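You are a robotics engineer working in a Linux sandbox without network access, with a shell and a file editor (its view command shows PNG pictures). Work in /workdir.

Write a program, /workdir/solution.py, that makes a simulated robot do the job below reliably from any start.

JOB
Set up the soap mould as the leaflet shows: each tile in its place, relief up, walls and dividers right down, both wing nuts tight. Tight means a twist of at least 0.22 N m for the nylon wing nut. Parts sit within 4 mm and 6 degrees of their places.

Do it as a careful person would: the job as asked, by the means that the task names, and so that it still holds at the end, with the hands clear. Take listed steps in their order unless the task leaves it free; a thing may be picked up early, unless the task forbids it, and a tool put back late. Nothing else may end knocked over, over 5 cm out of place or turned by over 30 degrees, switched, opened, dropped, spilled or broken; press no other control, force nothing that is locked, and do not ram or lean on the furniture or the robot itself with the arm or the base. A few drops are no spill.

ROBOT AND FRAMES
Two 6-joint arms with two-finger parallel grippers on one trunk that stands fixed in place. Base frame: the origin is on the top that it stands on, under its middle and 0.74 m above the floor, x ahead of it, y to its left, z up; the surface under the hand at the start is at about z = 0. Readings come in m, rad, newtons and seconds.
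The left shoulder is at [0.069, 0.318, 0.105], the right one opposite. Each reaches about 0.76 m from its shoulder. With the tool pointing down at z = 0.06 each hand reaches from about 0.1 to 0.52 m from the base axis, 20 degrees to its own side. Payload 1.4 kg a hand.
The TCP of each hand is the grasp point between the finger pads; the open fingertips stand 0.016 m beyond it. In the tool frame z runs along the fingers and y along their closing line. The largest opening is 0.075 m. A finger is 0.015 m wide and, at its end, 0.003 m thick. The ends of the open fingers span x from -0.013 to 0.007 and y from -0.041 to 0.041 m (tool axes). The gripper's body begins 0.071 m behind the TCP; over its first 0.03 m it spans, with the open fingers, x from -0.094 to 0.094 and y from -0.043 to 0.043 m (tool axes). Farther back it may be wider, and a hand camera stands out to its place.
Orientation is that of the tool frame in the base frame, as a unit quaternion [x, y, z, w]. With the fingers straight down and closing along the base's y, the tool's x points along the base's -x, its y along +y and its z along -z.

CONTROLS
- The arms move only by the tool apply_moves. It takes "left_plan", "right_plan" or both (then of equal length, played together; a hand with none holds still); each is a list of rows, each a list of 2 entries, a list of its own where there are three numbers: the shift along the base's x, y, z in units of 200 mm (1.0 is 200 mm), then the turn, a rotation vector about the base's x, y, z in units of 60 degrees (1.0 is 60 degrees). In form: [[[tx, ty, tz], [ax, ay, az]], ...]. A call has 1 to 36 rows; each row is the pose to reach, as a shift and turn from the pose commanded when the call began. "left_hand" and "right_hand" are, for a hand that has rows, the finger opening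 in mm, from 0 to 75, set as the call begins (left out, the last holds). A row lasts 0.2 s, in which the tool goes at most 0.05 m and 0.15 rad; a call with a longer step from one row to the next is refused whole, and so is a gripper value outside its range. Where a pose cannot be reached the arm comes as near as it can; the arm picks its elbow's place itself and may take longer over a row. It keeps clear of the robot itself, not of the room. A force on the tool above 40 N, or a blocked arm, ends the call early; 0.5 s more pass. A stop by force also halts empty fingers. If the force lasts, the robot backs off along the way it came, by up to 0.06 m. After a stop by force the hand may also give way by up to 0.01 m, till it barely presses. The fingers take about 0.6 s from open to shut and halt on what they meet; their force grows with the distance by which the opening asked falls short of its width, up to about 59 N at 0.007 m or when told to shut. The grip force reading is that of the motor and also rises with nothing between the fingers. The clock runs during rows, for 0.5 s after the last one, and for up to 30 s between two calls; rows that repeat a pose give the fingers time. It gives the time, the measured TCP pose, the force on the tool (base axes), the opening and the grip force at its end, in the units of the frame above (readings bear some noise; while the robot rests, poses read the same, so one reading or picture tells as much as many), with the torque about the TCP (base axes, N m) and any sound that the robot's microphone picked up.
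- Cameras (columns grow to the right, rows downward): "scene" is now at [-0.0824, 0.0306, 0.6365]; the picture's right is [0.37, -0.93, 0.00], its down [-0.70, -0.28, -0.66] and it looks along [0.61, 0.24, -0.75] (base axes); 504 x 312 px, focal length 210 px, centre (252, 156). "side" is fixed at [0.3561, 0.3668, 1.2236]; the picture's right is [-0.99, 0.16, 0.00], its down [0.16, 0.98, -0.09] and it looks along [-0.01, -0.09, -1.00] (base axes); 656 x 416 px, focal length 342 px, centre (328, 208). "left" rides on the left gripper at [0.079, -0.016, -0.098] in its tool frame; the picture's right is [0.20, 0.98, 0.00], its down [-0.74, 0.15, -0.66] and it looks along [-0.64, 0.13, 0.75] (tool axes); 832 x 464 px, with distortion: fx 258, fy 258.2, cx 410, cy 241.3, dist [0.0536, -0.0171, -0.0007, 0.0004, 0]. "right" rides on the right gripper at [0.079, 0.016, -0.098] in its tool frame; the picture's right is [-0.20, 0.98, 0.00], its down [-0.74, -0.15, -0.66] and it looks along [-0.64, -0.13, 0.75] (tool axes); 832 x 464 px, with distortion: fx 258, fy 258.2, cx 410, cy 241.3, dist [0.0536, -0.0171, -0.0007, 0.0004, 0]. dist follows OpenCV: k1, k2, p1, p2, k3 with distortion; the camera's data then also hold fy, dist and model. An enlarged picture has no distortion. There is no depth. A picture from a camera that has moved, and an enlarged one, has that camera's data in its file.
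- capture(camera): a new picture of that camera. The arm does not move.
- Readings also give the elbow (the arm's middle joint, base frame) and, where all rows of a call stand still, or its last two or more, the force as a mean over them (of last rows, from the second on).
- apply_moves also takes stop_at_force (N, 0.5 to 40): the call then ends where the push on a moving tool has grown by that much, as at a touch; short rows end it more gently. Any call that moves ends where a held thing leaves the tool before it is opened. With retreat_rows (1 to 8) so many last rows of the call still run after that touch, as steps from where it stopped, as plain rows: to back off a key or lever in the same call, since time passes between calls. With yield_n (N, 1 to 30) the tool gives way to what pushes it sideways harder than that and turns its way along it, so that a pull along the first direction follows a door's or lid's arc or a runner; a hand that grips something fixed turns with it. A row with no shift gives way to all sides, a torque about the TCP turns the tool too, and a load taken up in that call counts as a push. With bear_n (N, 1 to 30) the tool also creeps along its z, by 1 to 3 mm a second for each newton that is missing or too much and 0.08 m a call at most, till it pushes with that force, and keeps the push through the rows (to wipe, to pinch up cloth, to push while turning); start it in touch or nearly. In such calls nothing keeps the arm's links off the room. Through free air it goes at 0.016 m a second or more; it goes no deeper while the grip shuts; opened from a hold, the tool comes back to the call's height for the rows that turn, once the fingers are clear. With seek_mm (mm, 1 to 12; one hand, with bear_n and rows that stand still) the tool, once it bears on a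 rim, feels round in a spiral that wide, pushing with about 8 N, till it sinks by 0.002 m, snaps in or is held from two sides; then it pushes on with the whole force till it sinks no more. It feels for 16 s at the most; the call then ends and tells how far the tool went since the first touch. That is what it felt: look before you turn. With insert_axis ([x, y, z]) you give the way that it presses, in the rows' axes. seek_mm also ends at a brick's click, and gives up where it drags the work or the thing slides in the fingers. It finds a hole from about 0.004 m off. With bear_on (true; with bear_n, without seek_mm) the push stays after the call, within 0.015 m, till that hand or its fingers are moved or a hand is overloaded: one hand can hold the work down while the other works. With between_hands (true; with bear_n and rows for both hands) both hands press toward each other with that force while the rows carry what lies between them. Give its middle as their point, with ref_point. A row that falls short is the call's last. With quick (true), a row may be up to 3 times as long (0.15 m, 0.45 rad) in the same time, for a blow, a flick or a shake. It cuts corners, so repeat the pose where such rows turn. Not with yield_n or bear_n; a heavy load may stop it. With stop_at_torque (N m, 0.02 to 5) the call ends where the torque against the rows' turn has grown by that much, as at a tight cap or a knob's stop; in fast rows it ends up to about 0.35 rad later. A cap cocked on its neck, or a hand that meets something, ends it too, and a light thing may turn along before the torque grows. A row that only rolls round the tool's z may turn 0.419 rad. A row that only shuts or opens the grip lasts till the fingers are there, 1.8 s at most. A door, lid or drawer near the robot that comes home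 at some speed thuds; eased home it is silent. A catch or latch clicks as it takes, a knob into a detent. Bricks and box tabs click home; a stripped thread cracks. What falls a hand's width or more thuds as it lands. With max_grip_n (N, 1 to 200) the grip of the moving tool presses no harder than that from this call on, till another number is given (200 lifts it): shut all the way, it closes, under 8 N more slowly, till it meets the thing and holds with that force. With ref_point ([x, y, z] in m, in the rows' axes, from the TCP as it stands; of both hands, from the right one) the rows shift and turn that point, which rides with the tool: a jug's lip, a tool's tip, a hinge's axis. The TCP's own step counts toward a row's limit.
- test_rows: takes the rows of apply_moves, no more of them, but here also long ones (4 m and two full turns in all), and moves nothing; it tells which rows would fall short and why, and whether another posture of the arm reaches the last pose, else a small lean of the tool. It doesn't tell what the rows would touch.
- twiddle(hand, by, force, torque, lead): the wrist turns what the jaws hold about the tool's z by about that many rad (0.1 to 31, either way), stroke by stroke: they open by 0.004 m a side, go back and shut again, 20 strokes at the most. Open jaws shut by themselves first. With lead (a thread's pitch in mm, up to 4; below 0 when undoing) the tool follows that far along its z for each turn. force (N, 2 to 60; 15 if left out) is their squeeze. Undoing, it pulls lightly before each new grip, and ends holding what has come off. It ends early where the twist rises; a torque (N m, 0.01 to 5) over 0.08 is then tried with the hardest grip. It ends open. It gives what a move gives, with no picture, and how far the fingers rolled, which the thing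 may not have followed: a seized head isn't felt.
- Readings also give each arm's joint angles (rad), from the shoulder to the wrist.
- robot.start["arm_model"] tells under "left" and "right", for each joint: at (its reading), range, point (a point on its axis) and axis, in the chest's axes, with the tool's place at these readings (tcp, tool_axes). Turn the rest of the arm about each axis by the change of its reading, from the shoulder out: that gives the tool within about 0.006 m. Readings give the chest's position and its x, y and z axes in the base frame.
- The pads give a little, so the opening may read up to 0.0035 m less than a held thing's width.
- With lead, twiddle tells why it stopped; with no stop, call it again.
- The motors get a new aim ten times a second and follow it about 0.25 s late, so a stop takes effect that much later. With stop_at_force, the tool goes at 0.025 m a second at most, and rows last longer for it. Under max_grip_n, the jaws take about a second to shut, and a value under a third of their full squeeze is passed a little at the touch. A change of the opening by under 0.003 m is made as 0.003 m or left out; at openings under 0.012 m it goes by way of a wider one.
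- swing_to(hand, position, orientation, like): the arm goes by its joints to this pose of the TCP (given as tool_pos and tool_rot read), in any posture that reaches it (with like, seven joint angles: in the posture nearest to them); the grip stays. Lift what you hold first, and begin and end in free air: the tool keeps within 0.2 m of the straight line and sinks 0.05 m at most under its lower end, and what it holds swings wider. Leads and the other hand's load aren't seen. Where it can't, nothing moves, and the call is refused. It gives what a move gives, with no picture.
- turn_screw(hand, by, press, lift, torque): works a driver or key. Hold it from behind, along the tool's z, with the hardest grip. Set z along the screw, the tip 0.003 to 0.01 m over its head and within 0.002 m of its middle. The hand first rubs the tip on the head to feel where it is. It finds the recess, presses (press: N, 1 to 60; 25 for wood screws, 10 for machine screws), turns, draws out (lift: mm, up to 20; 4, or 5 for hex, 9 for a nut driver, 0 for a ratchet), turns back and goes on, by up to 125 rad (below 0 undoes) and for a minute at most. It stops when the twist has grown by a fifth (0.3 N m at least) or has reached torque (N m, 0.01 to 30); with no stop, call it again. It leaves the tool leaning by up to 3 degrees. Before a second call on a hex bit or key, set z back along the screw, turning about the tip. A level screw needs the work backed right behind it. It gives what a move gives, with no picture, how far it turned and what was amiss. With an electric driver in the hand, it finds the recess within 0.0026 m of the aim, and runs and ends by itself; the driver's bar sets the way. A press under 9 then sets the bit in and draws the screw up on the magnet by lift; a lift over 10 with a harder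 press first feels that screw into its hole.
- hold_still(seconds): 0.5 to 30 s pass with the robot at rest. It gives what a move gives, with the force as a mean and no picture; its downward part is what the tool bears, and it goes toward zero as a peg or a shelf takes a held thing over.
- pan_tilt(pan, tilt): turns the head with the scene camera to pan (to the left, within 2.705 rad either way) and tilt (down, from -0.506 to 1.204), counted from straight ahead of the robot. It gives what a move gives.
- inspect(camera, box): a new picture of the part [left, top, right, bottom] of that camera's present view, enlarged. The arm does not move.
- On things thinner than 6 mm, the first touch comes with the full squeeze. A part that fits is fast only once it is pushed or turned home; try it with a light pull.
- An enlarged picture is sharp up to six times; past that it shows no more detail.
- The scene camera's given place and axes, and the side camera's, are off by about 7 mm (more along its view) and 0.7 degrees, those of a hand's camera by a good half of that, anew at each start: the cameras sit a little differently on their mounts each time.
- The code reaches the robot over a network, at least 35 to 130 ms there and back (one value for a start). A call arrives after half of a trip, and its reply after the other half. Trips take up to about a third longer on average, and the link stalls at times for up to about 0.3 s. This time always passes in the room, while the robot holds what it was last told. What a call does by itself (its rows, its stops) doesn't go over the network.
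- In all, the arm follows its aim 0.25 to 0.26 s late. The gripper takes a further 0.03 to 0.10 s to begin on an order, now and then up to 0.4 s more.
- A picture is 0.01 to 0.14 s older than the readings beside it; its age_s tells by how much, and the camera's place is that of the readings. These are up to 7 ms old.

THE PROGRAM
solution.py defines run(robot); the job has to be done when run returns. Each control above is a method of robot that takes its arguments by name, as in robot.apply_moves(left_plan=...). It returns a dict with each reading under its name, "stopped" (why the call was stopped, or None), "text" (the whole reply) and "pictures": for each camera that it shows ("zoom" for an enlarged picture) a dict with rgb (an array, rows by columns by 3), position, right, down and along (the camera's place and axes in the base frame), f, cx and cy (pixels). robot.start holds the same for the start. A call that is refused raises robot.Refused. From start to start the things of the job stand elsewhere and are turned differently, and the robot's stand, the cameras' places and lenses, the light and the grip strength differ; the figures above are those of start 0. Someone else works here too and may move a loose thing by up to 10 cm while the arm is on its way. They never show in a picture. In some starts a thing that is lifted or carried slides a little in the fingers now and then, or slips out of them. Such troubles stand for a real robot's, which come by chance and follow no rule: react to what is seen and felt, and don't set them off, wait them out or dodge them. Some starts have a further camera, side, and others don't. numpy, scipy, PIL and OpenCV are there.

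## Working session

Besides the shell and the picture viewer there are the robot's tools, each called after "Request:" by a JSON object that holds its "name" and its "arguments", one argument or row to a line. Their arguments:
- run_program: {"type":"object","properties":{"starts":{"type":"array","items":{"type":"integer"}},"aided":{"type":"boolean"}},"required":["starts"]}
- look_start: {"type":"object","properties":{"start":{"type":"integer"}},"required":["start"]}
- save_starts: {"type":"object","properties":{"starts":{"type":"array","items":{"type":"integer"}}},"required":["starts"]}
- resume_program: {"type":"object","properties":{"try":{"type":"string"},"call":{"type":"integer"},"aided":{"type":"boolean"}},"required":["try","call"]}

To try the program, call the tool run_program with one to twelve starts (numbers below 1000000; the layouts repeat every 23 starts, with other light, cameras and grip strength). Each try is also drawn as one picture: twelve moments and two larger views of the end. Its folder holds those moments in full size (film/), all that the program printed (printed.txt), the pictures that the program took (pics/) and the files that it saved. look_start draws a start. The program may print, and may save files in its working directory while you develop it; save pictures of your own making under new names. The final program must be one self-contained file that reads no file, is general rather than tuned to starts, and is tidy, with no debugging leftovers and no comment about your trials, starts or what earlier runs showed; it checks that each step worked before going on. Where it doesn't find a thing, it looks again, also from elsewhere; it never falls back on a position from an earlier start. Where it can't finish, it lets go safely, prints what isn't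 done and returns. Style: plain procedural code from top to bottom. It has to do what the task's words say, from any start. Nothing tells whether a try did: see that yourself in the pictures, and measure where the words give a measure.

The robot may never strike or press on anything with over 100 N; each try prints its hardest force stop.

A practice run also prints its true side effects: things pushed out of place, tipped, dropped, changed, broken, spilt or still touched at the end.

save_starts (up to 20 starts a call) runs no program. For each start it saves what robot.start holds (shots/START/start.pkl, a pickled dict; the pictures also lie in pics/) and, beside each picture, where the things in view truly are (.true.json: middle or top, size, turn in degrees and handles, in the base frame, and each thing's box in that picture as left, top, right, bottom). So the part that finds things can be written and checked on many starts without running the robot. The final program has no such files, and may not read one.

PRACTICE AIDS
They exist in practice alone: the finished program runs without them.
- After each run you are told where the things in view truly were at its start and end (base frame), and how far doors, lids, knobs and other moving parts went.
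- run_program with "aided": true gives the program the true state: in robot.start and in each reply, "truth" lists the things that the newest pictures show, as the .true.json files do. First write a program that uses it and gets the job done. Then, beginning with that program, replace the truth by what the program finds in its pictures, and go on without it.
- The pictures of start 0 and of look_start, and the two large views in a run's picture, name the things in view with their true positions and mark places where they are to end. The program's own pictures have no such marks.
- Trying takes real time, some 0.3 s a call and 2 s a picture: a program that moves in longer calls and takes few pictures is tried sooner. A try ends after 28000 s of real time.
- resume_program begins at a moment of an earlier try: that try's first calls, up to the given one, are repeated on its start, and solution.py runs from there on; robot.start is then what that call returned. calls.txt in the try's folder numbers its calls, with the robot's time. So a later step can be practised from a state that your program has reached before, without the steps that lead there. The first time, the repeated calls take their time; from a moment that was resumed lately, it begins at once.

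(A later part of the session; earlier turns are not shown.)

```bash
cd /workdir; cat src/4_planning*
```

```text
# ---------------------------------------------------------------- keeping clear of things

def grid(xs, ys, zs, radius):
    return np.array([(x, y, z, radius) for x in xs for y in ys for z in zs], float) / 1000


def finger_balls():
    """Balls (x, y, z, radius) that cover a finger; y counts outward from its pad."""
    balls = []
    for z in (15.5, 13, 10, 7, 4, 1, -2.5, -6, -10):
        back, thickness = -5 - 0.79 * (16 - z), 3.1 + 0.174 * (16 - z)
        balls.append(grid(np.linspace(back + 0.5, 7, int((7 - back) / 5) + 2), (0.8, thickness - 0.5), [z], 0.5))
    for z, back, thickness in ((-16, -30, 9), (-23, -34, 12), (-31, -40, 15), (-39, -48, 19), (-47, -58, 23), (-55, -72, 27)):
        balls.append(grid(np.linspace(back + 3, 5, int((7 - back) / 9) + 2), (3.5, thickness - 3), [z], 4.5))
    return np.vstack(balls)


FINGER_BALLS = finger_balls()
PALM_BALLS = np.vstack([grid(np.linspace(-80, -6, 5), np.linspace(-42, 42, 5), [-80], 17),
                        grid([-44], [0], (-120, -160, -200, -240), 50), grid((15, 35, 55), (-8, 8), [-122], 16)])
FOREARM_BALLS, WRIST_BALLS = grid([0], [0], (0, 70, 130, 190, 252), 48), grid((-58, -30, 0), [0], [74], 36)


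def hand_balls(arm, opening):
    camera = grid([83], [-16 * SIDE[arm]], [-103], 25)
    return np.vstack([(FINGER_BALLS + [0, opening / 2, 0, 0]) * [1, k, 1, 1] for k in (-1, 1)] + [PALM_BALLS, camera])


def part_balls(kind, in_hand):
    low, high = SHAPES[kind]["box"] * 1000
    balls = grid(*[np.linspace(a, b, int((b - a) / 12) + 2) for a, b in zip(low, high)], 0)
    balls[:, :3] = apply(in_hand, balls[:, :3])
    return balls


def block_at(T, box):
    """An obstacle: the box (low corner, high corner) in the frame T."""
    box = np.asarray(box, float)
    T, half = T @ pose(p=box.mean(0)), (box[1] - box[0]) / 2
    extent = np.abs(T[:3, :3]) @ half
    return T, half, T[:3, 3] - extent, T[:3, 3] + extent


ROBOT_BOXES = ([(pose(ry(-0.31), (-0.006, 0, 0.15)), [[-0.08, -0.035, -0.05], [0, 0.035, 0.55]]),
                (pose(), [[-0.05, -0.04, 0], [0.025, 0.04, 0.115]]), (pose(), [[-0.05, -0.055, 0], [0.055, 0.055, 0.04]])]
               + [(pose(p=arm_foot(arm)), box) for arm in ARMS
                  for box in ([[-0.05, -0.05, 0], [0.06, 0.05, 0.15]], [[-0.04, -0.1, 0], [0.04, 0.1, 0.022]])])
FINGER_BOXES = np.array([[(-18, 0, 0), (7.5, 6.2, 16)], [(-30.5, 0, -16), (7.5, 9, 0)],
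                         [(-45, 0, -36), (8, 19, -16)], [(-74, 0, -60), (8, 29, -36)]]) / 1000
BODY_BOXES = np.array([[(-97, -60, -97), (11, 60, -60)], [(-94, -50, -290), (6, 50, -97)], [(0, -41, -140), (108, 41, -78)]]) / 1000
BENCH, CELL = np.array([[0.03, -0.72], [0.78, 0.92]]), 0.004
UNSEEN = block_at(pose(), [[0.12, -1, 0], [1, 1, 0.085]])


def hand_blocks(T, opening):
    fingers = [np.sort((box + [0, opening / 2, 0]) * [1, k, 1], 0) for box in FINGER_BOXES for k in (-1, 1)]
    return [block_at(T, box) for box in fingers + list(BODY_BOXES)]


def link_blocks(job, arm, q):
    frames = job["stand"][arm] @ links(arm, q + job["joint_error"][arm])
    return [block_at(T, mask["box"]) for T, mask in zip(frames, (LINK_MASK, LINK_MASK, WRIST_MASK))]


def free_of_clutter(clutter, xy):
    """How far each point lies from the bench's edges and from the things on it that are not part of the job."""
    return sample(clutter, (xy - BENCH[0])[..., ::-1] / CELL)


def obstacles(job, without=()):
    stand = pose(p=np.mean([job["stand"][arm][:3, 3] for arm in ARMS], 0))
    blocks = [block_at(stand @ T, box) for T, box in ROBOT_BOXES] + job["walls"] + [UNSEEN] * (not job["calibrated"])
    for name, T in job["poses"].items():
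        if name not in without:
            solid = SHAPES[job["kind"][name]]
            blocks = blocks + [block_at(T, box) for box in (solid["boxes"] if name in ("base", "rack") else [solid["box"]])]
    return {"blocks": blocks, "clutter": job["clutter"]}


def clearance(poses, balls, around, most=0.04, bench=True):
    """For each pose, the least gap between the balls that it carries and the bench or the obstacles."""
    points = balls[:, :3] @ poses[:, :3, :3].transpose(0, 2, 1) + poses[:, None, :3, 3]
    radius, height = np.broadcast_to(balls[:, 3], points.shape[:2]), points[..., 2]
    gap = np.minimum((height - radius).min(1), most) if bench else np.full(len(poses), most)
    if "clutter" in around:
        beside = free_of_clutter(around["clutter"], points[..., :2]) + 0.3 * np.maximum(height - 0.08, 0)
        gap = np.minimum(gap, (np.maximum(beside, height - 0.32) - radius).min(1))
    low, high = (points - radius[..., None]).min(1) - most, (points + radius[..., None]).max(1) + most
    for T, half, block_low, block_high in around.get("blocks", []):
        near = np.nonzero((low < block_high).all(1) & (high > block_low).all(1))[0]
        if len(near):
            out = np.abs((points[near] - T[:3, 3]) @ T[:3, :3]) - half
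            gap[near] = np.minimum(gap[near], (norm(np.maximum(out, 0)) + np.minimum(out.max(2), 0) - radius[near]).min(1))
    return gap


def room_for_arm(job, arm, q, around):
    _, fore, wrist = (job["stand"][arm] @ T for T in links(arm, q + job["joint_error"][arm]))
    return np.minimum(clearance(fore, FOREARM_BALLS, around), clearance(wrist, WRIST_BALLS, around))


def route(job, arm, start, end, balls, around):
    """A list of joint angles from start to end that goes up, across and down again, the room along it, and what room it lacks."""
    def rise(q, height):
        T = tool_for(job, arm, q)
        steps = np.arange(0.01, height - T[2, 3], 0.01)
        higher = joints_for(job, arm, pose(p=np.outer(steps, [0, 0, 1])) @ T)[0]
        return np.vstack([q, np.clip(higher, Q_LOW + 0.02, Q_HIGH - 0.02)])

    def across(a, b):
        return np.linspace(a, b, int(np.abs(b - a).max() / 0.035) + 2)

    best = None
    for height, drawn_in in ((0, 0), (0.07, 0), (0.11, 0), (0.15, 0), (0.19, 0), (0.24, 0), (0.19, 0.5), (0.24, 0.5), (0.3, 0), (0.3, 0.9)):
        up, down = rise(start, height), rise(end, height)[::-1]
        corners = [up[-1], down[0]]
        if drawn_in:
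            corners[1:1] = [q + drawn_in * np.array([0, 1, 1, 0, 0, 0]) * ([0, -0.5, 1.9, 0, 0, 0] - q) for q in corners]
        path = np.vstack([up] + [across(a, b) for a, b in zip(corners, corners[1:])] + [down])
        tools = tool_for(job, arm, path)
        room = np.minimum(clearance(tools, balls, around), room_for_arm(job, arm, path, around))
        gone = np.r_[0, np.cumsum(norm(np.diff(tools[:, :3, 3], axis=0)) + 0.1 * norm(np.diff(path[:, 3:], axis=0)))]
        wanted = np.minimum(0.02, np.minimum(room[0] - 0.002 + 0.2 * gone, room[-1] - 0.002 + 0.2 * (gone[-1] - gone)))
        lack = (wanted - room).max()
        if best is None or lack < best[2] - 0.001:
            best = path, room, lack
        if lack <= 0.001:
            break
    return best


# ---------------------------------------------------------------- grasps

def grasps_across(kind, axis, box, anchors, angles, least_area):
    """Tool poses in a part's frame that close along axis on the box (mm), the fingertips at the anchors."""
    box, found = np.array(box, float).reshape(3, 2).T / 1000, []
    pad = np.array([(x, 0, z) for z in np.arange(15, -20, -2.0) for x in np.arange(6.5, -5 - 0.79 * (16 - z), -2.0)]) / 1000
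    closing, first = np.eye(3)[axis], np.eye(3)[2 if axis < 2 else 0]
    for sign in (-1, 1):
        for angle in angles:
            along = rot(closing * angle) @ -first
            R = np.c_[np.cross(sign * closing, along), sign * closing, along]
            for anchor in anchors(along):
                T = pose(R, np.array(anchor) / 1000 - R @ [0.001, 0, 0.016])
                touch = apply(T, pad)
                touch = touch[((touch >= box[0]) & (touch <= box[1])).all(1)]
                if len(touch) * 4 >= least_area:
                    lever = touch.mean(0) - middle(kind)
                    lever[2] *= 0.3
                    span = max(SHAPES[kind]["box"][1] - SHAPES[kind]["box"][0])
                    cost = 100 / min(len(touch) * 4, 330) + (norm(lever) / (0.012 + 0.12 * span)) ** 2
                    found.append((T, box[1, axis] - box[0, axis], cost + 1.5 * (box[1, axis] - box[0, axis] > 0.06)))
    return found


def grasp_table(kind):
    def at(xs, ys, zs):
        return lambda along: [(x, y, z) for x in xs for y in ys for z in zs]

    def on_wings(along):
        (y, z), (way_y, way_z) = np.abs(along[1:]), np.sign(along[1:])
        if z > 0.88:
            return [[0, 0, 15.5] + 7.5 * along]
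        return [(0, way_y * (6.3 - 6.2 * z), 15.5 + way_z * 6.2 * y * min(1, 2 * z))]

    def on_edges(xs, reach):
        return lambda along: [(x, np.sign(along[1]) * (reach - 6.3 * abs(along[0])), 25) for x in xs]

    angles = np.radians(np.arange(0, 360, 7.5 if kind == "nut" else 10))
    if kind in TILES:
        box = (-33.5, 33.5, -23.5, 23.5, 0, 13)
        ways = [(1, box, at((-18, 0, 18), [0], (3.8, 6.5, 9.2)), 70), (0, box, at([0], (-10, 0, 10), (3.8, 6.5, 9.2)), 70)]
    elif kind == "wall":
        box = (-140, 140, -7, 7, 0, 50)
        ways = [(1, box, at((-85, -60, -18, 0, 18, 60, 85), [0], [25]), 150), (2, box, on_edges((-128, -100, -70, -35, 0, 35, 70, 100, 128), 4.5), 90)]
    elif kind == "block":
        box = (-15, 15, -51, 51, 0, 50)
        ways = [(0, box, at([0], (-30, -15, 0, 15, 30), (18, 25, 32)), 150), (2, box, at((-3, 3), (-36, -20, 20, 36), [25]), 150)]
    elif kind == "long divider":
        box = (-111.5, 111.5, -2, 2, 0, 50)
        ways = [(1, box, at((-70, -12, 0, 12, 70), [0], (18, 25, 32)), 150), (2, box, on_edges((-100, -80, -58, -12, 12, 58, 80, 100), 1.2), 20)]
    elif kind == "short divider":
        box = (-55.5, 55.5, -2, 2, 0, 50)
        ways = [(1, box, at((-36, -28, -20, -12, 12, 20, 28, 36), [0], (18, 27, 34)), 150), (2, box, on_edges((-46, -32, -18, 18, 32, 46), 1.2), 20)]
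    elif kind == "cleat":
        box = (-15, 15, -78, 78, 10, 24)
        ways = [(0, box, at([0], (-60, -40, -20, 0, 20, 40, 60), (13, 16, 19)), 90), (2, box, at((-5, 5), (-45, -20, 20, 45), [17]), 120)]
    else:
        ways = [(0, (-19, 19, -7, 7, 10, 21), on_wings, 20)]
    found = [g for axis, box, anchors, area in ways for g in grasps_across(kind, axis, box, anchors, angles, area)]
    tools, widths, costs = (np.array(column) for column in zip(*found))
    body = np.vstack([PALM_BALLS] + [hand_balls(arm, 0)[-1:] for arm in ARMS])
    free = clearance(tools, body, {"blocks": [block_at(pose(), SHAPES[kind]["box"])]}, bench=False) > 0.001
    upright = np.max([-(turn @ tools)[:, 2, 2] for turn in alike(kind)], 0) > 0.75
    return {"tool": tools[free], "width": widths[free], "cost": costs[free], "upright": upright[free]}


GRASPS = {kind: grasp_table(kind) for kind in ENTRY}
BACK_OFF = shift(0, 0, -0.045)


def grasp_at(kind, a, index):
    return {"arm": ARMS[a], "index": index, "tool": GRASPS[kind]["tool"][index], "width": GRASPS[kind]["width"][index]}


def room_for_hand(arm, tools, width, around):
    """The least gap that the hand, open by width, keeps on its way in to each tool pose."""
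    return np.min([clearance(tools @ shift(0, 0, -back), hand_balls(arm, width), around, 0.012, False) for back in (0, 0.02, 0.045)], 0)


def jaws_for(arm, T, width, around):
    """How wide to open around a part: about halfway to its neighbours."""
    return min(width + np.clip(room_for_hand(arm, T[None], width, around)[0] * 1.5, 0.003, 0.018), 0.075)


def reach_cost(job, arm, tools, lift):
    """What it costs an arm to work at these tool poses and above them; infinite where it cannot."""
    margin = np.min([joints_for(job, arm, T)[1] for T in (tools, shift(0, 0, lift) @ tools, tools @ shift(0, 0, -0.025))], 0)
    lean = np.arccos(np.clip(-tools[..., 2, 2], -1, 1))
    return np.where((margin > 0.025) & (lean < 1.1), 0.1 / np.clip(margin + 0.02, 0.01, 0.3) + (lean / 0.6) ** 2, np.inf)


def roll_of(T):
    return np.arctan(T[2, 0] / T[2, 1])


def as_gripped(kind, T):
    """The pose that a part's grasps go by. A lying nut may have rolled onto a wing; the hand follows that slope only a little."""
    if not lies_flat(kind, T):
        return T
    return pose(T[:3, :3] @ rz(-0.7 * roll_of(T)), np.r_[T[:2, 3], 0.0075 + 0.007 * abs(roll_of(T))])


def grasp_costs(job, name, T, around, seat=False, only=None):
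    """The cost of each grasp (arms by grasps) for taking or leaving a part at the pose T."""
    kind = job["kind"][name]
    table = GRASPS[kind]
    tools = as_gripped(kind, T) @ table["tool"]
    costs = np.array([reach_cost(job, arm, tools, ENTRY[kind] + 0.008 if seat else 0.025) for arm in ARMS]) + table["cost"] / 2
    if only is not None:
        costs[~only] = np.inf
    for row, arm in zip(costs, ARMS):
        for width in np.unique(table["width"][np.isfinite(row)]):
            k = np.nonzero(np.isfinite(row) & (table["width"] == width))[0]
            room, over_bench = room_for_hand(arm, tools[k], width, around), clearance(tools[k], hand_balls(arm, width), {}, 0.004)
            room = np.minimum(room, room_for_arm(job, arm, joints_for(job, arm, tools[k])[0], around) - 0.006)
            cramped = (1 if seat else 3) * (1 - room / 0.012) ** 2 + 0.4 * (1 - over_bench / 0.004) ** 2
            row[k] += np.where(np.minimum(room, over_bench) > 0.0002, cramped, np.inf)
    return costs


def spots_for(kind, rests, around):
    """Free places on the bench for a part: its poses when let go, its poses at rest, and how cramped each place is.

    rests holds pairs of turns, as let go and as at rest."""
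    places = [(x, y) for x in np.arange(0.14, 0.53, 0.035) for y in np.arange(-0.48, 0.6, 0.04)]
    shifts, spots = pose(p=np.c_[places, np.zeros(len(places))]), []
    balls = part_balls(kind, pose())
    for yaw in np.arange(12) * np.pi / 6:
        for held, rest in rests:
            held, rest = (shifts @ resting(kind, rz(yaw) @ R) for R in (held, rest))
            room = clearance(rest, balls, around, bench=False)
            spots += [(held[k], rest[k], 2 * (1 - room[k] / 0.04) ** 2) for k in np.nonzero(room > 0.014)[0]]
    spots = [spots[k] for k in np.random.default_rng(0).permutation(len(spots))[:900]]
    return [np.array(column) for column in zip(*spots)]


def seat_costs(job, name, seat, around):
    """The poses in which a part fits a seat, and for each the costs of leaving it there."""
    kind = job["kind"][name]
    turns = [pose(rz(a)) for a in np.arange(12) * np.pi / 6] if kind == "nut" else alike(kind)
    goals = [job["poses"]["base"] @ seat @ turn for turn in turns]
    return goals, np.array([grasp_costs(job, name, goal, around, seat=True) for goal in goals])


def shunned(job, kind):
    """An extra cost for each grasp (arms by grasps) that is much like one which has failed."""
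    tools = GRASPS[kind]["tool"]
    costs = np.zeros((len(ARMS), len(tools)))
    for failed in job["failed"].get(kind, []):
        gap = norm(tools[:, :3, 3] - failed["tool"][:3, 3]) / 0.03 + norm((tools[:, :3, :3] - failed["tool"][:3, :3]).reshape(-1, 9))
        costs[ARMS.index(failed["arm"])] += 2 * np.maximum(1 - gap, 0)
    return costs


# ---------------------------------------------------------------- planning a move
# A plan names a part, a grasp and the part's goal. There it goes into a seat, to the other hand's next grasp, or onto the bench.

def plan_by_way_of_bench(job, name, taking, leaving, around):
    """The first of several moves that bring a part to its seat with new grips in between, or None."""
    kind = job["kind"][name]
    table, rests = GRASPS[kind], [(np.eye(3), np.eye(3))]
    if kind == "nut":
        rests = [(rx(a), np.eye(3)) for a in np.radians([-15, 0, 15])] + [(rx(np.pi / 2),) * 2]
    spots = spots_for(kind, [[R @ turn[:3, :3] for R in pair] for pair in rests for turn in alike(kind)], around)
    if not spots or kind in DIVIDERS:
        return None
    held, rest, cramped = spots
    useful = [np.argsort(row)[:min(np.isfinite(row).sum(), 25)] for row in np.vstack([taking, leaving])]
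    common = np.argsort(table["cost"] + 9 * ~table["upright"] * (kind != "nut") + np.random.default_rng(0).random(len(table["cost"])))
    for more, most_moves in ((0, 2), (200, 4)):
        k = np.unique(np.concatenate(useful + [common[:more]]))
        put, take = (np.vstack([bench_costs(job, kind, poses[n:n + 100], k) for n in range(0, len(poses), 100)]) for poses in (held, rest))
        to_go = leaving[:, k]
        for _ in range(1, most_moves):
            onward = take + to_go
            total = (taking[:, k] + put).min((1, 2)) + onward.min((1, 2)) + cramped
            best = {"cost": np.inf}
            for n in np.argsort(total)[:40]:
                if best["cost"] <= total[n] + 1.0:
                    break
                only = np.zeros(taking.shape, bool)
                only[:, k] = np.isfinite(onward[n])
                after = (grasp_costs(job, name, rest[n], around, only=only)[:, k] + to_go).min()
                first = taking + grasp_costs(job, name, held[n], around, only=np.isfinite(taking))
                if first.min() + after + cramped[n] < best["cost"]:
                    grasp = grasp_at(kind, *np.unravel_index(first.argmin(), first.shape))
                    best = {"name": name, "grasp": grasp, "goal": held[n], "cost": first.min() + after + cramped[n]}
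            if "name" in best:
                return best
            to_go = (put + (onward.min((1, 2)) + cramped)[:, None, None]).min(0)
    return None


def bench_costs(job, kind, poses, k):
    """The costs (poses by arms by grasps) of the grasps k for a part on the bench, as if nothing stood near it."""
    tools, over_bench = np.array([as_gripped(kind, T) for T in poses])[:, None] @ GRASPS[kind]["tool"][k], {}
    tilts = [tuple(np.round(T[2], 4)) for T in poses]
    for tilt, row in zip(tilts, tools):
        if tilt not in over_bench:
            over_bench[tilt] = np.where(clearance(row, hand_balls("left", 0.05), {}) > 0.0002, GRASPS[kind]["cost"][k] / 2, np.inf)
    return np.stack([reach_cost(job, arm, tools, 0.025) + [over_bench[tilt] for tilt in tilts] for arm in ARMS], 1)


HAND_OVER_GAP, HAND_OVER_BACK = 0.02, 0.07


def room_between_hands(kind, given, k):
    """How near two hands come when one, with each of the grasps k, takes a part from the other's grasp."""
    tools, widths, room = GRASPS[kind]["tool"][k], GRASPS[kind]["width"][k], np.full(len(k), 0.03)
    for width in np.unique(widths):
        n = widths == width
        for back in shift(0, 0, 0), shift(0, 0, -HAND_OVER_BACK / 2), shift(0, 0, -HAND_OVER_BACK):
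            coming = clearance(tools[n] @ back, hand_balls(other_arm(given["arm"]), min(width + HAND_OVER_GAP, 0.075)),
                               {"blocks": hand_blocks(given["tool"], given["width"])}, 0.03, False)
            going = clearance(inv(tools[n]) @ given["tool"] @ back, hand_balls(given["arm"], min(given["width"] + HAND_OVER_GAP, 0.075)),
                              {"blocks": hand_blocks(pose(), width)}, 0.03, False)
            room[n] = np.min([room[n], coming, going], 0)
    return room


def margin_to_meet(job, arm, tools):
    return np.minimum(joints_for(job, arm, tools)[1], joints_for(job, arm, tools @ shift(0, 0, -HAND_OVER_BACK))[1])


def room_to_meet(job, tools, around):
    """The least gap that both arms, with their tools at these poses or drawn back, keep from all else and from each other's links."""
    room = []
    for arm in ARMS:
        other, poses = other_arm(arm), np.array([tools[arm], tools[arm] @ shift(0, 0, -HAND_OVER_BACK)])
        near = dict(around, blocks=around["blocks"] + link_blocks(job, other, joints_for(job, other, tools[other])[0]))
        room += [clearance(poses, hand_balls(arm, 0.06), near), room_for_arm(job, arm, joints_for(job, arm, poses)[0], near)]
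    return np.min(room)


def plan_by_way_of_other_hand(job, name, taking, leaving, around):
    """A move that passes a part from hand to hand in the air, so that it can be turned any way; or None."""
    kind, rng = job["kind"][name], np.random.default_rng(job["setbacks"])
    table, options = GRASPS[kind], []
    onward = np.minimum(leaving, np.where(table["upright"], 12 + table["cost"], np.inf))
    airborne = pose(Rotation.random(12000, rng).as_matrix(), rng.uniform((0.18, -0.25, 0.08), (0.46, 0.3, 0.26), (12000, 3)))
    reached = [airborne[margin_to_meet(job, arm, airborne) > 0.12] for arm in ARMS]
    for flat in np.argsort((taking + 2.5 * rng.random(taking.shape)).ravel())[:min(np.isfinite(taking).sum(), 20)]:
        a, g = np.unravel_index(flat, taking.shape)
        given = grasp_at(kind, a, g)
        k = np.argsort(onward[1 - a] + rng.random(len(onward[0])))[:min(np.isfinite(onward[1 - a]).sum(), 160)]
        room = room_between_hands(kind, given, k)
        k, room = k[room > 0.007][:40], room[room > 0.007][:40]
        goals = reached[a] @ inv(given["tool"])
        margin = np.minimum(margin_to_meet(job, ARMS[1 - a], goals[:, None] @ table["tool"][k]), margin_to_meet(job, ARMS[a], reached[a])[:, None])
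        centre = goals[:, :3, :3] @ middle(kind) + goals[:, :3, 3]
        over_mould = np.clip(1.6 - norm(apply(inv(job["poses"]["base"]), centre)[:, :2] / [0.2, 0.12]), 0, 1)
        cost = np.where(margin > 0.08, 0.3 / np.clip(margin, 0.01, 0.4), np.inf) + (12 * centre[:, 2] + 2 * over_mould)[:, None]
        cost += taking[a, g] + onward[1 - a, k] + 3 * (1 - room / 0.03) ** 2
        best = np.unravel_index(np.argsort(cost.ravel())[:min(np.isfinite(cost).sum(), 60)], cost.shape)
        options += [{"name": name, "grasp": given, "goal": goals[n], "next grasp": grasp_at(kind, 1 - a, k[m]), "cost": cost[n, m]} for n, m in zip(*best)]
    for plan in sorted(options, key=lambda plan: plan["cost"]):
        tools = {grasp["arm"]: plan["goal"] @ grasp["tool"] for grasp in (plan["grasp"], plan["next grasp"])}
        if clearance(plan["goal"][None], part_balls(kind, pose()), around)[0] > 0.025 and room_to_meet(job, tools, around) > 0.022:
            return plan
    return None


def rough_grasp(job, name):
    """Any grip that gets hold of a part, askew if need be: for one that lies too far off or too awkwardly. None if there is none."""
    kind, T, rng, n = job["kind"][name], job["poses"][name], np.random.default_rng(job["setbacks"]), 30000
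    half = np.ptp(SHAPES[kind]["box"], axis=0) / 2
    narrow = T[:3, :3].T[half < 0.035]
    closing = np.vstack([rng.choice(np.vstack([narrow, -narrow]), n // 3), rz(rng.uniform(0, 2 * np.pi, n - n // 3))[:, 1]])
    down = closing * closing[:, 2:] - [0, 0, 1] + 1e-9
    along = np.einsum("nij,nj->ni", rot(closing * rng.uniform(-1.1, 1.1, (n, 1))), down / norm(down)[:, None])
    tips, across = rng.uniform(-1, 1, (n, 3)) * np.maximum(0.8 * half, half - 0.006), closing @ T[:3, :3] + 1e-9
    ends = np.sort([(-half - tips) / across, (half - tips) / across], 0)
    tips = apply(T, middle(kind) + tips + across * (ends[0].max(1) + ends[1].min(1))[:, None] / 2)
    R = np.stack([np.cross(closing, along), closing, along], -1)
    tools = pose(R, tips - R @ [0.001, 0, 0.016])
    skew = np.arccos(np.minimum(np.abs(closing @ narrow.T).max(1), 1))
    fitness = (skew / 0.4) ** 2 + (norm(tips - 0.008 * along - apply(T, middle(kind))) / (0.005 + 0.25 * half.max())) ** 2
    fitness[tips[:, 2] < 0.0015 + 0.0063 * np.abs(R[:, 2, 0])] = np.inf
    around, best = obstacles(job), {"cost": np.inf}
    for arm in ARMS:
        costs = fitness + reach_cost(job, arm, tools, 0.025)
        k = np.argsort(costs)[:min(np.isfinite(costs).sum(), 500)]
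        for width in (0.025, 0.045, 0.06, 0.075) if len(k) else ():
            room = np.minimum(room_for_hand(arm, tools[k], width, around), room_for_arm(job, arm, joints_for(job, arm, tools[k])[0], around))
            clear = (room > 0.001) & (clearance(tools[k], hand_balls(arm, width), {}) > 0.0003)
            cost = np.where(clear, costs[k] + 5 * (1 - np.minimum(room / 0.006, 1)) ** 2, np.inf)
            if cost.min() < best["cost"]:
                tool = inv(as_gripped(kind, T)) @ tools[k[cost.argmin()]]
                best = {"arm": arm, "index": None, "tool": tool, "width": width - 0.003, "cost": cost.min()}
    return best if "arm" in best else None


def plan_aside(job, name, grasp):
    """A move that lays a part at a free place within easy reach, if possible much as it is turned now; or None."""
    kind, T, arm, around = job["kind"][name], job["poses"][name], grasp["arm"], obstacles(job, [name])
    level = levelled(kind, T)[0][:3, :3]
    choices = [[(level, level), (T[:3, :3], level)]] + [[(R @ turn[:3, :3],) * 2 for turn in alike(kind)] for R in rest_turns(kind)]
    for held, rest, cramped in filter(None, (spots_for(kind, rests, around) for rests in choices)):
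        tools = np.array([as_gripped(kind, goal) for goal in held]) @ grasp["tool"]
        centre, let_go_at = (poses[:, :3, :3] @ middle(kind) + poses[:, :3, 3] for poses in (rest, held))
        cost = reach_cost(job, arm, tools, 0.025) + 2 * cramped + 20 * (let_go_at - centre)[:, 2]
        cost += 4 * norm(centre - T[:3, 3]) + 40 * np.maximum(np.abs(norm(centre - arm_foot(arm)) - 0.3) - 0.06, 0)
        cost[clearance(tools, hand_balls(arm, grasp["width"]), {}) < -0.003] = np.inf
        for k in np.argsort(cost)[:np.isfinite(cost).sum()]:
            q = joints_for(job, arm, tools[k:k + 1])[0]
            if min(room_for_hand(arm, tools[k:k + 1], 0.075, around)[0], room_for_arm(job, arm, q, around)[0]) > 0.008:
                return {"name": name, "grasp": grasp, "goal": held[k], "cost": cost[k], "rough": True}
    return None


def plan_move(job, names, seats):
    """The best next move for one of the named parts toward one of the seats (kind, pose on the base), or None."""
    options, known, held = [], {}, job["held"]
    for name in names:
        kind, around = job["kind"][name], obstacles(job, [name])
        taking = shunned(job, kind) + (np.inf if held else grasp_costs(job, name, job["poses"][name], around))
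        if held and held["index"] is not None and held["setbacks"] < 2:
            taking[ARMS.index(held["arm"]), held["index"]] = 0
        for n in [n for n, (other, _) in enumerate(seats) if other == kind]:
            known[n] = known.get(n) or seat_costs(job, name, seats[n][1], around)
            goals, leaving = known[n]
            total = taking + leaving
            k, a, g = np.unravel_index(total.argmin(), total.shape)
            plan = {"name": name, "grasp": grasp_at(kind, a, g), "goal": goals[k], "seat": seats[n][1], "cost": total.min()}
            options.append((plan, taking, leaving.min(0) + shunned(job, kind), around))
    options = [option for option in options if np.isfinite(option[1].min() + option[2].min())]
    options.sort(key=lambda option: (option[0]["cost"], option[1].min() + option[2].min()))
    for plan, taking, leaving, around in options:
        detour = plan["cost"] > 9 and plan_by_way_of_bench(job, plan["name"], taking, leaving, around)
        if detour and detour["cost"] / 2 + 2 < plan["cost"]:
            return detour
        if np.isfinite(plan["cost"]):
            return plan
    for plan, taking, leaving, around in options:
        plan = plan_by_way_of_other_hand(job, plan["name"], taking, leaving, around)
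        if plan:
            return plan
    for name in names:
        grasp = held or rough_grasp(job, name)
        plan = grasp and plan_aside(job, name, grasp)
        if plan:
            return plan
    return None
```

```bash
cd /workdir; cat src/7_calibration*; cat dev/trace.py; cat dev/ed.py; cat dev/stat.py; cat dev/tr.sh; cat dev/lib.py; cat dev/p1.py; cat dev/x_flip.py
```

```text
# ---------------------------------------------------------------- calibrating the arms and cameras on the parts

FINGERTIP = np.array([0.0, 0.0, 0.016])


def fingertips_seen(job, arm):
    """Where the point between the fingertips lies for the hand's camera, or None if the fingers show badly."""
    views = []
    for width in (0.02, 0.075):
        set_jaws(job, arm, width)
        view = look(job, arm, apply(tool(job, arm), np.array(cuboid(-30, 15, -55, 55, -20, 25)) / 1000))
        view["only here"] = [("hand", FINGERS[k], shift(0, k * opening(job, arm) / 2, 0)) for k in (-1, 1)]
        views.append(dict(view, body="camera", mount=np.eye(4)))
    nominal = job["nominal mount"][arm]
    poses = search(views, [], {"hand": np.eye(4), "camera": nominal}, ["camera"], {"hand"}, 3.5, 0.1)
    result = fit(views, [], poses, [prior("camera", None, nominal, 4, 0.2)], {"hand"}, (5, 3, 2), 2.0)
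    return apply(inv(result["poses"]["camera"]), FINGERTIP) if result["share"]["hand"] > 0.7 else None


def viewpoints(job, arm, centres, count, chosen=()):
    """Adds joint angles, as unlike as may be, at which the hand looks at one of the centres from a safe height."""
    rng, chosen, n = np.random.default_rng(job["setbacks"]), list(chosen), 800
    centre = rng.choice(centres, n) + [0, 0, 0.02]
    bearing = np.arctan2(*(centre - arm_foot(arm)).T[1::-1])
    R = rz(bearing) @ ry(-rng.uniform(-0.2, 0.9, n)) @ rx(rng.uniform(-0.45, 0.45, n)) @ rz(rng.uniform(-1.2, 1.2, n)) @ DOWN
    tools = pose(R, centre - R[:, :, 2] * rng.uniform(0.14, 0.21, (n, 1)))
    q, margin = joints_for(job, arm, tools)
    room = np.minimum(clearance(tools, hand_balls(arm, 0.075), obstacles(job)), room_for_arm(job, arm, q, obstacles(job)))
    q = q[(margin > 0.1) & (tools[:, 2, 3] > 0.14) & (room > 0.035)]
    while len(q) and len(chosen) < count:
        gaps = norm((q[:, None] - chosen) * [3, 2, 2, 1, 1, 0.6]).min(1) if chosen else -norm(q - q.mean(0))
        chosen.append(q[gaps.argmax()])
    return chosen


def landmarks(job):
    return {name for name in job["poses"] if job["kind"][name] != "nut"}


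def total_share(result, names):
    return sum(result["share"][name] * result["count"][name] for name in names) / (sum(result["count"][name] for name in names) + 10)


def anchored(job, view, mm, degrees):
    """The view with its camera's pose fitted to the parts in it; None if that fails."""
    body, scene, poses, names = view["body"], bench_scene(job), poses_with(job, [view]), landmarks(job)
    for spread in (1, 2, 0.5, 3):
        start = search([view], scene, poses, [body], names, spread * mm, spread * degrees, view["pose"] @ shift(0, 0, 0.1))
        result = fit([view], scene, start, [prior(body, None, start[body], 10, 2)], names, (8, 5, 3), 5.0)
        if total_share(result, names) > 0.55:
            return dict(view, pose=result["poses"][body], covariance=result["covariance"][body], maps={})
    return None


def adjust(job, views):
    """Fits the parts and the views' cameras to one another."""
    poses, names = poses_with(job, views), landmarks(job)
    priors = [prior(view["body"], None, view["pose"], 6, 0.6) for view in views] + [belief(job, name, poses) for name in names]
    result = fit(views, bench_scene(job), poses, priors, names, (6, 4, 3, 2), 6.0)
    job["poses"].update({name: result["poses"][name] for name in names})
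    start = result["poses"]
    for view in views:
        alone = fit([view], bench_scene(job), start, [prior(view["body"], None, start[view["body"]], 10, 2)], names, (2,), 6.0)
        view.update(pose=alone["poses"][view["body"]], covariance=alone["covariance"][view["body"]])


def solve_calibration(job, source, views, fingertips=None):
    """Finds how an arm or the head stands, how its joints misread and how its camera sits. Gives each view's misfit."""
    views = [view for view in views if view["source"] == source]
    sigma = np.r_[0.015, 0.015, 0.004, 0.012, 0.02, 0.02, np.full(6, 0.03), np.repeat([0.007, 0.012] if source == "head" else [0.004, 0.005], 3)]
    floor = np.diag(np.repeat([0.0007, 0.003], 3) ** 2)
    weights = [np.linalg.cholesky(inv(4 * view["covariance"] + floor)).T for view in views]

    def residuals(x):
        stand, joint_error, mount = (x * sigma).reshape(3, 6)
        job["stand"][source], job["mount"][source] = nudged(np.eye(4), stand), nudged(job["nominal mount"][source], mount)
        job["calibration"][source] = job["joint_error"][source] = joint_error
        misfits = []
        for view, weight in zip(views, weights):
            T = job["stand"][source] @ view["reading"] if source == "head" else tool_for(job, source, view["reading"])
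            misfits.append(weight @ offset(T @ job["mount"][source] @ inv(view["mount"]), view["pose"]))
        if fingertips is not None:
            misfits.append((apply(job["mount"][source], fingertips) - FINGERTIP) / 0.0003)
        return np.concatenate(misfits + [x])

    best = least_squares(residuals, np.zeros(len(sigma)), loss="soft_l1", f_scale=2, max_nfev=25).x
    return norm(residuals(best)[:6 * len(views)].reshape(-1, 6))


def calibrate(job, head_views):
    """Has each hand look at the parts from several sides, and works out the errors of the arms and the head."""
    fingertips, views = dict.fromkeys(ARMS), []
    for arm in ARMS:
        rest(job, arm)
        fingertips[arm], count = fingertips_seen(job, arm), 0
        solve_calibration(job, arm, views, fingertips[arm])
        centres = [job["poses"][name][:3, 3] for name in sorted(landmarks(job))]
        for q in viewpoints(job, arm, centres, 9, viewpoints(job, arm, [job["poses"]["base"][:3, 3]], 4)):
            travel(job, arm, q)
            if fingertips[arm] is None:
                fingertips[arm] = fingertips_seen(job, arm)
            whole = view_of(job, arm, enlarged(job, arm, (0, 0) + job["lens"][arm]["rgb"].shape[1::-1]))
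            view = anchored(job, kept(job, whole), *((4, 0.7) if count else (12, 2.0)))
            if view:
                views, count = views + [view], count + 1
                solve_calibration(job, arm, views, fingertips[arm])
        if count < 4:
            raise Setback(f"the {arm} hand's camera does not find the parts")
    adjust(job, views)
    views += [anchored(job, view, 4, 0.4) or view for view in head_views]
    adjust(job, views)
    for source in ARMS + ["head"]:
        if np.median(solve_calibration(job, source, views, fingertips.get(source))) > 5:
            raise Setback(f"the pictures from the {source} camera do not agree")
    job["calibrated"] = True

# ================= dev only
import re, pickle, time, json, os, traceback
np.set_printoptions(precision=1, suppress=True, linewidth=220)
LOG = open('trace.txt', 'w', buffering=1)
CALLS = [0]; SEEN = {}
class Proxy:
    def __init__(s, r): s.r = r; s.start = r.start; s.Refused = r.Refused
    def __getattr__(s, n):
        f = getattr(s.r, n)
        def g(*a, **k):
            CALLS[0] += 1
            out = f(*a, **k)
            if out.get('stopped'): log('   STOPPED', n, out['stopped'])
            if n not in ('inspect', 'capture'):
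                for l in out.get('text', '').split('\n'):
                    key = re.sub(r'[-0-9.]+', '#', l)
                    if l.split(':')[0] not in s.start and 'mean force' not in l and 'joints allow' not in l and 'stopped in row' not in l and SEEN.setdefault(key, 0) < (50 if re.search('sound|heard|click|thud|crack', l) else 2):
                        SEEN[key] += 1; log('   TEXT', n, l)
            return out
        return g
def log(*a): print(re.sub(r'\[ ', '[', re.sub(r'(?<![0-9])-0\.(?![0-9])', '0.', re.sub(' +', ' ', ' '.join(map(str, (CALLS[0],) + a))))), file=LOG)
def mmdeg(d): return np.r_[d[:3] * 1e3, np.degrees(d[3:])]
def draw(view, scene, poses, wanted, spacing=3.0):
    im = np.clip(view['rgb'], 0, 255).astype(np.uint8).copy()
    e = visible_edges(view, scene, poses, set(wanted), spacing)
    if len(e['uv']):
        e['at'], e['quality'] = edge_candidates(view, e, 3)
        gap, w, _ = edge_residuals(view, e, poses, [], 2.5)
        for p, g, ww in zip(e['uv'], gap, w):
            im[int(round(p[1])), int(round(p[0]))] = (0, 255, 255) if ww > 0.1 and abs(g) < 1.3 else (255, 0, 0)
    return im
DEPTH = [0]; LASTFIT = {}
_fit = fit
def fit(views, scene, poses, priors, wanted, *a, **k):
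    r = _fit(views, scene, poses, priors, wanted, *a, **k)
    LASTFIT.update(views=views, scene=scene, r=r, wanted=wanted, priors=priors, n=LASTFIT.get('n', 0) + 1)
    return r
def show_fit(tag):
    if 'r' not in LASTFIT: return
    f = LASTFIT; r = f['r']
    ims = [draw(v, f['scene'], r['poses'], f['wanted']) for v in f['views']]
    h = max(i.shape[0] for i in ims)
    cv2.imwrite(f'fit_{CALLS[0]:04d}_{tag}.jpg', np.hstack([np.pad(i, ((0, h - i.shape[0]), (0, 0), (0, 0))) for i in ims])[..., ::-1], [1, 92])
    out = []
    for p in f['priors']:
        P = r['poses'][p['parent']] if p['parent'] else np.eye(4)
        d = mmdeg(offset(inv(P) @ r['poses'][p['body']], p['nominal']))
        if p is f['priors'][-1] or p is f['priors'][0] or np.abs(d).max() > 2:
            out.append(f"{p['body'].split(' at ')[0]} {r['share'].get(p['body'], total_share(r, f['wanted'])):.2f}/{r['count'].get(p['body'], sum(r['count'].values()))} {d}")
    log('   fit', tag, f"x{f['n']}", ' | '.join(out)); LASTFIT.clear()
def traced(name, after=None, show=False):
    f = globals()[name]
    def g(*a, **k):
        t = time.time()
        if show: LASTFIT.clear()
        try:
            out = f(*a, **k)
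        except Setback as e:
            if show: show_fit(name)
            log(name, 'SETBACK', e); raise
        if show: show_fit(name)
        if after: log(name, after(out, *a, **k))
        return out
    globals()[name] = g
def forces(job, arm): return f"F{np.array(job['now'][arm + '_force']).round().astype(int)} lag{(offset(aim(job, arm), tool(job, arm))[:3] * 1e3).round().astype(int)}"
traced('fingertips_seen', lambda o, *a: None if o is None else o * 1e3, True)
traced('anchored', None, True)
traced('solve_calibration', lambda o, job, c, *a: f"{c} {o} dq{np.degrees(job['calibration'][c])} stand{mmdeg(offset(job['stand'][c], np.eye(4)))} mount{mmdeg(offset(job['mount'][c], job['nominal mount'][c]))}")
traced('map_clutter', lambda o, job, *a: np.array([job['walls'][1][2][1], job['walls'][0][3][1]]) * 1e3)
traced('survey', lambda o, job, names, v: f"{len(v)} views " + ' '.join(f"{n}:{MERIT.get(n, 0):.2f}{np.round(job['poses'][n][:3, 3] * 1e3).astype(int) if n in job['poses'] else None}" for n in names))
MERIT = {}
_spot = spot
def spot(job, v, name, *a, **k):
    o = _spot(job, v, name, *a, **k); MERIT[name] = o[0]; return o
traced('sight', None, True)
traced('locate', None, True)
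traced('plan_move', lambda p, *a: p and f"{p['name']} {p['grasp']['arm']} g{p['grasp']['index']} {'seat' if 'seat' in p else 'rough' if 'rough' in p else 'hand' if 'next grasp' in p else 'bench'} cost {p['cost']:.1f} {(p['goal'][:3, 3] * 1e3).astype(int)}")
traced('line_up', lambda o, job, arm, target, *a, **k: f"{mmdeg(offset(tool(job, arm), target))} {forces(job, arm)}")
traced('scrub', lambda o, job, arm, *a: f"z {tool(job, arm)[2, 3] * 1e3:.1f} {forces(job, arm)}")
traced('lower', lambda o, job, arm, target, *a, **k: f"{mmdeg(offset(tool(job, arm), target))} z {tool(job, arm)[2, 3] * 1e3:.1f} {forces(job, arm)}")
traced('set_jaws', lambda o, job, arm, w, *a, **k: f"{arm} {w * 1e3:.1f} -> {opening(job, arm) * 1e3:.1f} {job['now'][arm + '_finger_force']} at {tool(job, arm)[:3, 3] * 1e3} {forces(job, arm)}")
traced('read_nut', lambda o, job, arm, name: f"{o * 1e3:.1f} yaw {np.degrees(heading(job['poses'][name])) % 180:.0f} rel {(np.degrees(heading(job['poses'][name]) - heading(tool(job, arm))) + 90) % 180 - 90:.0f}", True)
traced('plan_stroke', lambda o, *a: f"{o['arm']} {np.degrees(rotvec(o['lean']))} {np.degrees(o['first']):.0f}")
traced('turn_nut', lambda o, job, st, *a: f"{o} {job['now'][st['arm'] + '_wrist_torque'][2]:.2f} idle {np.median(st['idle']):.2f} left {stroke_yaw(job, st) - st['first'] + STROKE:.2f} grip {job['now'][st['arm'] + '_finger_force']} {opening(job, st['arm']) * 1e3:.1f} off {(apply(tool(job, st['arm']), [-0.002, -0.001, 0.016]) - st['centre']) * 1e3} {forces(job, st['arm'])}")
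traced('find_group', lambda o, j, v, n: f'{n[0]} {o}', True)
def rel(k, T, goal): return mmdeg(offset(min([inv(goal) @ T @ a for a in alike(k)], key=lambda A: apart(k, A, np.eye(4))), np.eye(4)))
traced('misfit', lambda o, k, T, goal: f"{k} {np.array(o) * 1e3} {rel(k, T, goal)}")
def save_state(job):
    st = {k: v for k, v in job.items() if k != 'robot'}
    st['now'] = {k: v for k, v in st['now'].items() if k != 'pictures'}
    seats = [s for step in STEPS for _, s in step]
    st['placed'] = {n: [i for i, s in enumerate(seats) if s is t][0] for n, t in job['placed'].items()}
    st['lens'] = {k: dict(v, rgb=np.zeros(v['rgb'].shape[:2] + (0,))) for k, v in job['lens'].items()}
    pickle.dump(st, open(f'state_{CALLS[0]:04d}.pkl', 'wb'))
def load_state(path, robot):
    job = pickle.load(open(path, 'rb')); job['robot'] = robot; job.setdefault('doubted', set()); job.setdefault('tight', set())
    seats = [s for step in STEPS for _, s in step]
    job['placed'] = {n: seats[i] for n, i in job['placed'].items()}
    if 'racks' in job:
        L = [T for k, T in job['racks'] if k == 'long divider'][0]; Sh = [T for k, T in job.pop('racks') if k != 'long divider'][0]
        job['kind']['rack'] = 'rack'; job['poses']['rack'] = pose(rz(heading(L)), apply(L, (0, 0.024 * np.sign((inv(L) @ Sh)[1, 3]), 0)) * [1, 1, 0])
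        job.update({'failed': {}, 'setbacks': 0, 'last seen': {}, 'bench colour': {'head': job['bench colour']}, 'doubted': set()})
    return job
import resource
_next_move, _take_stock, _prepare = next_move, take_stock, prepare
def staged(f):
    def g(job):
        if f is not _prepare: save_state(job)
        log('====', f.__name__, f"t={job['now']['time']:.0f} real={time.time() - T0:.0f} placed={len(job['placed'])} {resource.getrusage(0).ru_maxrss // 1000}MB")
        try:
            return f(job)
        except Setback as e:
            log('!!!!', e); raise
    return g
next_move, take_stock, prepare = map(staged, (next_move, take_stock, prepare))
_route = route
def route(*a):
    o = _route(*a)
    if o[2] > 0.008: log('   route lacks', round(o[2] * 1e3), 'least', round(o[1].min() * 1e3), 'ends', (o[1][[0, -1]] * 1e3).round())
    return o
def brief(T): return None if T is None else f"{(T[:3, 3] * 1e3).astype(int)} up{T[2, :3].round(2) * 100} yaw {np.degrees(heading(T)):.0f}"
traced('out_of_place', lambda o, *a: o)
traced('push_outward', lambda o, *a: o)
_rwr = right_way_round
def right_way_round(views, scene, poses, name, kind):
    o = _rwr(views, scene, poses, name, kind)
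    if kind in TILES and (views[0]['source'] != 'head' or o[2, 2] < 0.5):
        log('   marks', views[0]['source'], name, round(o[2, 2]), [round(float(sum(marks_seen(v, scene, dict(poses, **{name: T}), name, kind) for v in views)), 2) for T in (o, o @ flipped(kind))])
    return o
_best_guess = best_guess
def best_guess(job, views, name, guesses):
    t = time.time(); o = _best_guess(job, views, name, guesses)
    log('best_guess', name, views[0]['source'], len(guesses), f"{o[0]:.2f}", brief(o[1]), f"{time.time() - t:.0f}s")
    if o[1] is not None:
        scene = bench_scene(job) + [(name, SHAPES[job['kind'][name]], np.eye(4))]
        LASTFIT.update(views=views, scene=scene, r=dict(poses=dict(poses_with(job, views), **{name: o[1]})), wanted={name}, priors=[])
        show_fit('guess_' + views[0]['source'])
    st = {k: v for k, v in job.items() if k not in ('robot', 'now', 'lens', 'placed')}
    pickle.dump((st, [dict(v, maps={}, rgb=v['rgb'].astype(np.uint8)) for v in views], name, guesses), open(f"guess_{CALLS[0]:04d}_{name[:4]}.pkl", 'wb'))
    return o
JOB = {}; _begin = begin
def begin(robot):
    JOB['job'] = _begin(robot); return JOB['job']
_run = run
T0 = time.time()
def run(robot):
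    robot = Proxy(robot)
    try:
        if RESUME and robot.start['time'] > 1:
            def gap(p):
                now = pickle.load(open('/workdir/' + p, 'rb'))['now']
                return abs(now['time'] - robot.start['time']) + 1000 * sum(norm(np.subtract(now[k], robot.start.get(k, now[k]))) for k in ('left_tool_pos', 'right_tool_pos'))
            path = min(RESUME, key=gap)
            CALLS[0] = int(path[-8:-4]); job = JOB['job'] = load_state('/workdir/' + path, robot); log('resumed', path, gap(path))
            EXPERIMENT(job) if 'EXPERIMENT' in globals() else (work(job), finish(job))
        else:
            _run(robot)
    except Exception:
        log(traceback.format_exc()[-500:]); print(traceback.format_exc()[-100:])
    if JOB: save_state(JOB['job'])
    log("end", f"real={time.time() - T0:.0f}")
def edit(p, *pairs):
    p='/workdir/'+p; s=open(p).read()
    for a,b in pairs:
        assert s.count(a)==1,(p,a,s.count(a))
        s=s.replace(a,b)
    open(p,'w').write(s)
def between(p,a,b):
    s=open('/workdir/'+p).read(); i=s.index(a); return s[i:s.index(b,i+1)] if b else s[i:]
import sys,re,glob
# stat.py RUNGLOB : one line per run: for each move kind(arm) tries[s scrubs] final misfit
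for d in sorted(glob.glob('/workdir/runs/'+sys.argv[1]+'*')):
    out=[];cur=None
    for l in open(d+'/trace.txt'):
        w=l.split()
        if len(w)<2: continue
        if w[1]=='plan_move':
            m=re.match(r'\d+ plan_move (\w+)(?: (divider))? \d (\w)\w+ g\w+ (\w+)',l)
            cur=dict(n=(m[1][:4]+m[3].upper()+dict(seat='',bench='>',rough='~',hand='=')[m[4]]) if m else 'NONE',s=0,u=0,f='',c=w[0]); out.append(cur)
        elif cur:
            if w[1]=='scrub': cur['s']+=1
            if w[1]=='line_up': cur['u']+=1
            if w[1]=='misfit': cur['f']=re.search(r'\[(.*?)\]',l)[1].replace(' ','/')
            if w[1]=='turn_nut': cur['t']=cur.get('t',0)+1; cur['f']=f"t{cur['t']}:{w[3]}"
            if w[1]=='!!!!': cur['f']+=f" !{w[0]}:{' '.join(w[2:])[4:28]}!"
        if w[1]=='end': out.append(dict(n='end',s=0,u=0,f=' '.join(w[2:]),c=w[0]))
    print(d.split('/')[-1],' '.join(f"{c['n']}{'s'*c['s']}{'u'*(c['u']-2-c.get('t',0))}({c['f']})" for c in out))
#!/bin/bash
# tr.sh RUN [from] [lines] [width] : compact trace
grep -v '^ *File\|^ *[~^]' /workdir/runs/$1*/trace.txt | awk -v a=${2:-0} '$1>=a' | sed 's/fit locate/loc/; s/ [0-9.]*\/[0-9]* \[[-0-9. ]*\] |/ |/' | cut -c1-${4:-150} | head -${3:-80}
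import pickle,time,json,sys,glob,os
from PIL import Image
for f in sorted(glob.glob('/workdir/src/[0-9]*.py')): exec(compile(open(f).read(),f,'exec'))
np.set_printoptions(precision=2,suppress=True,linewidth=200)
NAME={'mould base':'base','side wall':'wall','end block':'block','long divider':'long divider','short divider':'short divider','clamp cleat':'cleat','sun tile':'sun','leaf tile':'leaf','flower tile':'flower'}
LAY=json.load(open('/workdir/dev/layouts.json'))
def truth_of(s): return [(NAME[t['name']],pose(rz(np.radians(t['yaw'])),t['centre'][:2]+[t['foot_top_z'][0]])) for t in LAY[str(s%23)]]
def sheet(ims,cols,out='/workdir/dev/a.png',scale=1):
    h=max(i.shape[0] for i in ims);w=max(i.shape[1] for i in ims)
    M=np.zeros((h*((len(ims)+cols-1)//cols),w*cols,3),np.uint8)
    for k,i in enumerate(ims): M[(k//cols)*h:,(k%cols)*w:][:i.shape[0],:i.shape[1]]=i
    Image.fromarray(cv2.resize(M,None,fx=scale,fy=scale,interpolation=cv2.INTER_AREA)).save(out)
def diff(A,B): d=offset(A,B); return np.r_[d[:3]*1e3,np.degrees(d[3:])]
def stitched(q): return dict(q[0],rgb=np.vstack([np.hstack([q[0]['rgb'],q[1]['rgb']]),np.hstack([q[2]['rgb'],q[3]['rgb']])]))

def load(path, robot=None):
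    job = pickle.load(open(path, 'rb')); job['robot'] = robot; job.setdefault('doubted', set()); job.setdefault('tight', set())
    seats = [s for step in STEPS for _, s in step]
    job['placed'] = {n: seats[i] for n, i in job['placed'].items()}
    if 'racks' in job:
        L = [T for k, T in job['racks'] if k == 'long divider'][0]; Sh = [T for k, T in job.pop('racks') if k != 'long divider'][0]
        job['kind']['rack'] = 'rack'; job['poses']['rack'] = pose(rz(heading(L)), apply(L, (0, 0.024 * np.sign((inv(L) @ Sh)[1, 3]), 0)) * [1, 1, 0])
        job.update({'failed': {}, 'setbacks': 0, 'last seen': {}, 'bench colour': {'head': job['bench colour']}, 'doubted': set()})
    return job

def pic(run,n):
    calls=[int(l.split()[0]) for l in open(f'/workdir/runs/{run}/calls.txt') if 'inspect' in l]
    files=sorted(glob.glob(f'/workdir/runs/{run}/pics/*_zoom.json'),key=lambda f:int(os.path.basename(f).split('_')[0]))
    f=files[calls.index(n)-len(calls)]; j=json.load(open(f)); j['rgb']=np.array(Image.open(f[:-4]+'png').convert('RGB')); return j
exec(open('/workdir/dev/lib.py').read())
import resource
def show(p):
    if not p: return None
    g=p['grasp']; o=f"{p['name']} {g['arm']} g{g['index']} w{g['width']*1e3:.0f} tip{apply(g['tool'],[0,0,.016])*1e3} z{g['tool'][:3,2]} cost {p['cost']:.1f} goal{p['goal'][:3,3]*1e3} "+('seat' if 'seat' in p else 'rough' if 'rough' in p else 'bench' if 'next grasp' not in p else 'HAND')
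    if 'next grasp' in p:
        h=p['next grasp']; o+=f" tip{apply(h['tool'],[0,0,.016])*1e3} z{h['tool'][:3,2]} dirs {(p['goal']@g['tool'])[:3,2]} {(p['goal']@h['tool'])[:3,2]}"
    return o
def plan(job):
    seats=open_seats(job); kinds={k for k,_ in seats}
    t=time.time(); p=plan_move(job,[n for n in job['poses'] if job['kind'][n] in kinds and n not in job['placed']],seats)
    print(show(p),f"{time.time()-t:.1f}s",resource.getrusage(0).ru_maxrss//1000,'MB'); return p
np.set_printoptions(precision=1)
if __name__=='__main__' and len(sys.argv)>1:
    print({k:len(v['cost']) for k,v in GRASPS.items()})
    for f in sys.argv[1:]: plan(load(f))

def EXPERIMENT(job):
    for name in ('leaf 1', 'sun 1', 'flower 1'):
        job['poses'][name] = job['poses'][name] @ flipped(job['kind'][name])
        plan = plan_move(job, [name], STEPS[0])
        pick(job, plan)
        hand_over(job, plan)
        plan = plan_aside(job, name, job['held'])
        put_down(job, plan)
        job['doubted'].clear()
        sight(job, plan['grasp']['arm'], name)
    for v in VANTAGES[:2]: wide_view(job, v)
```

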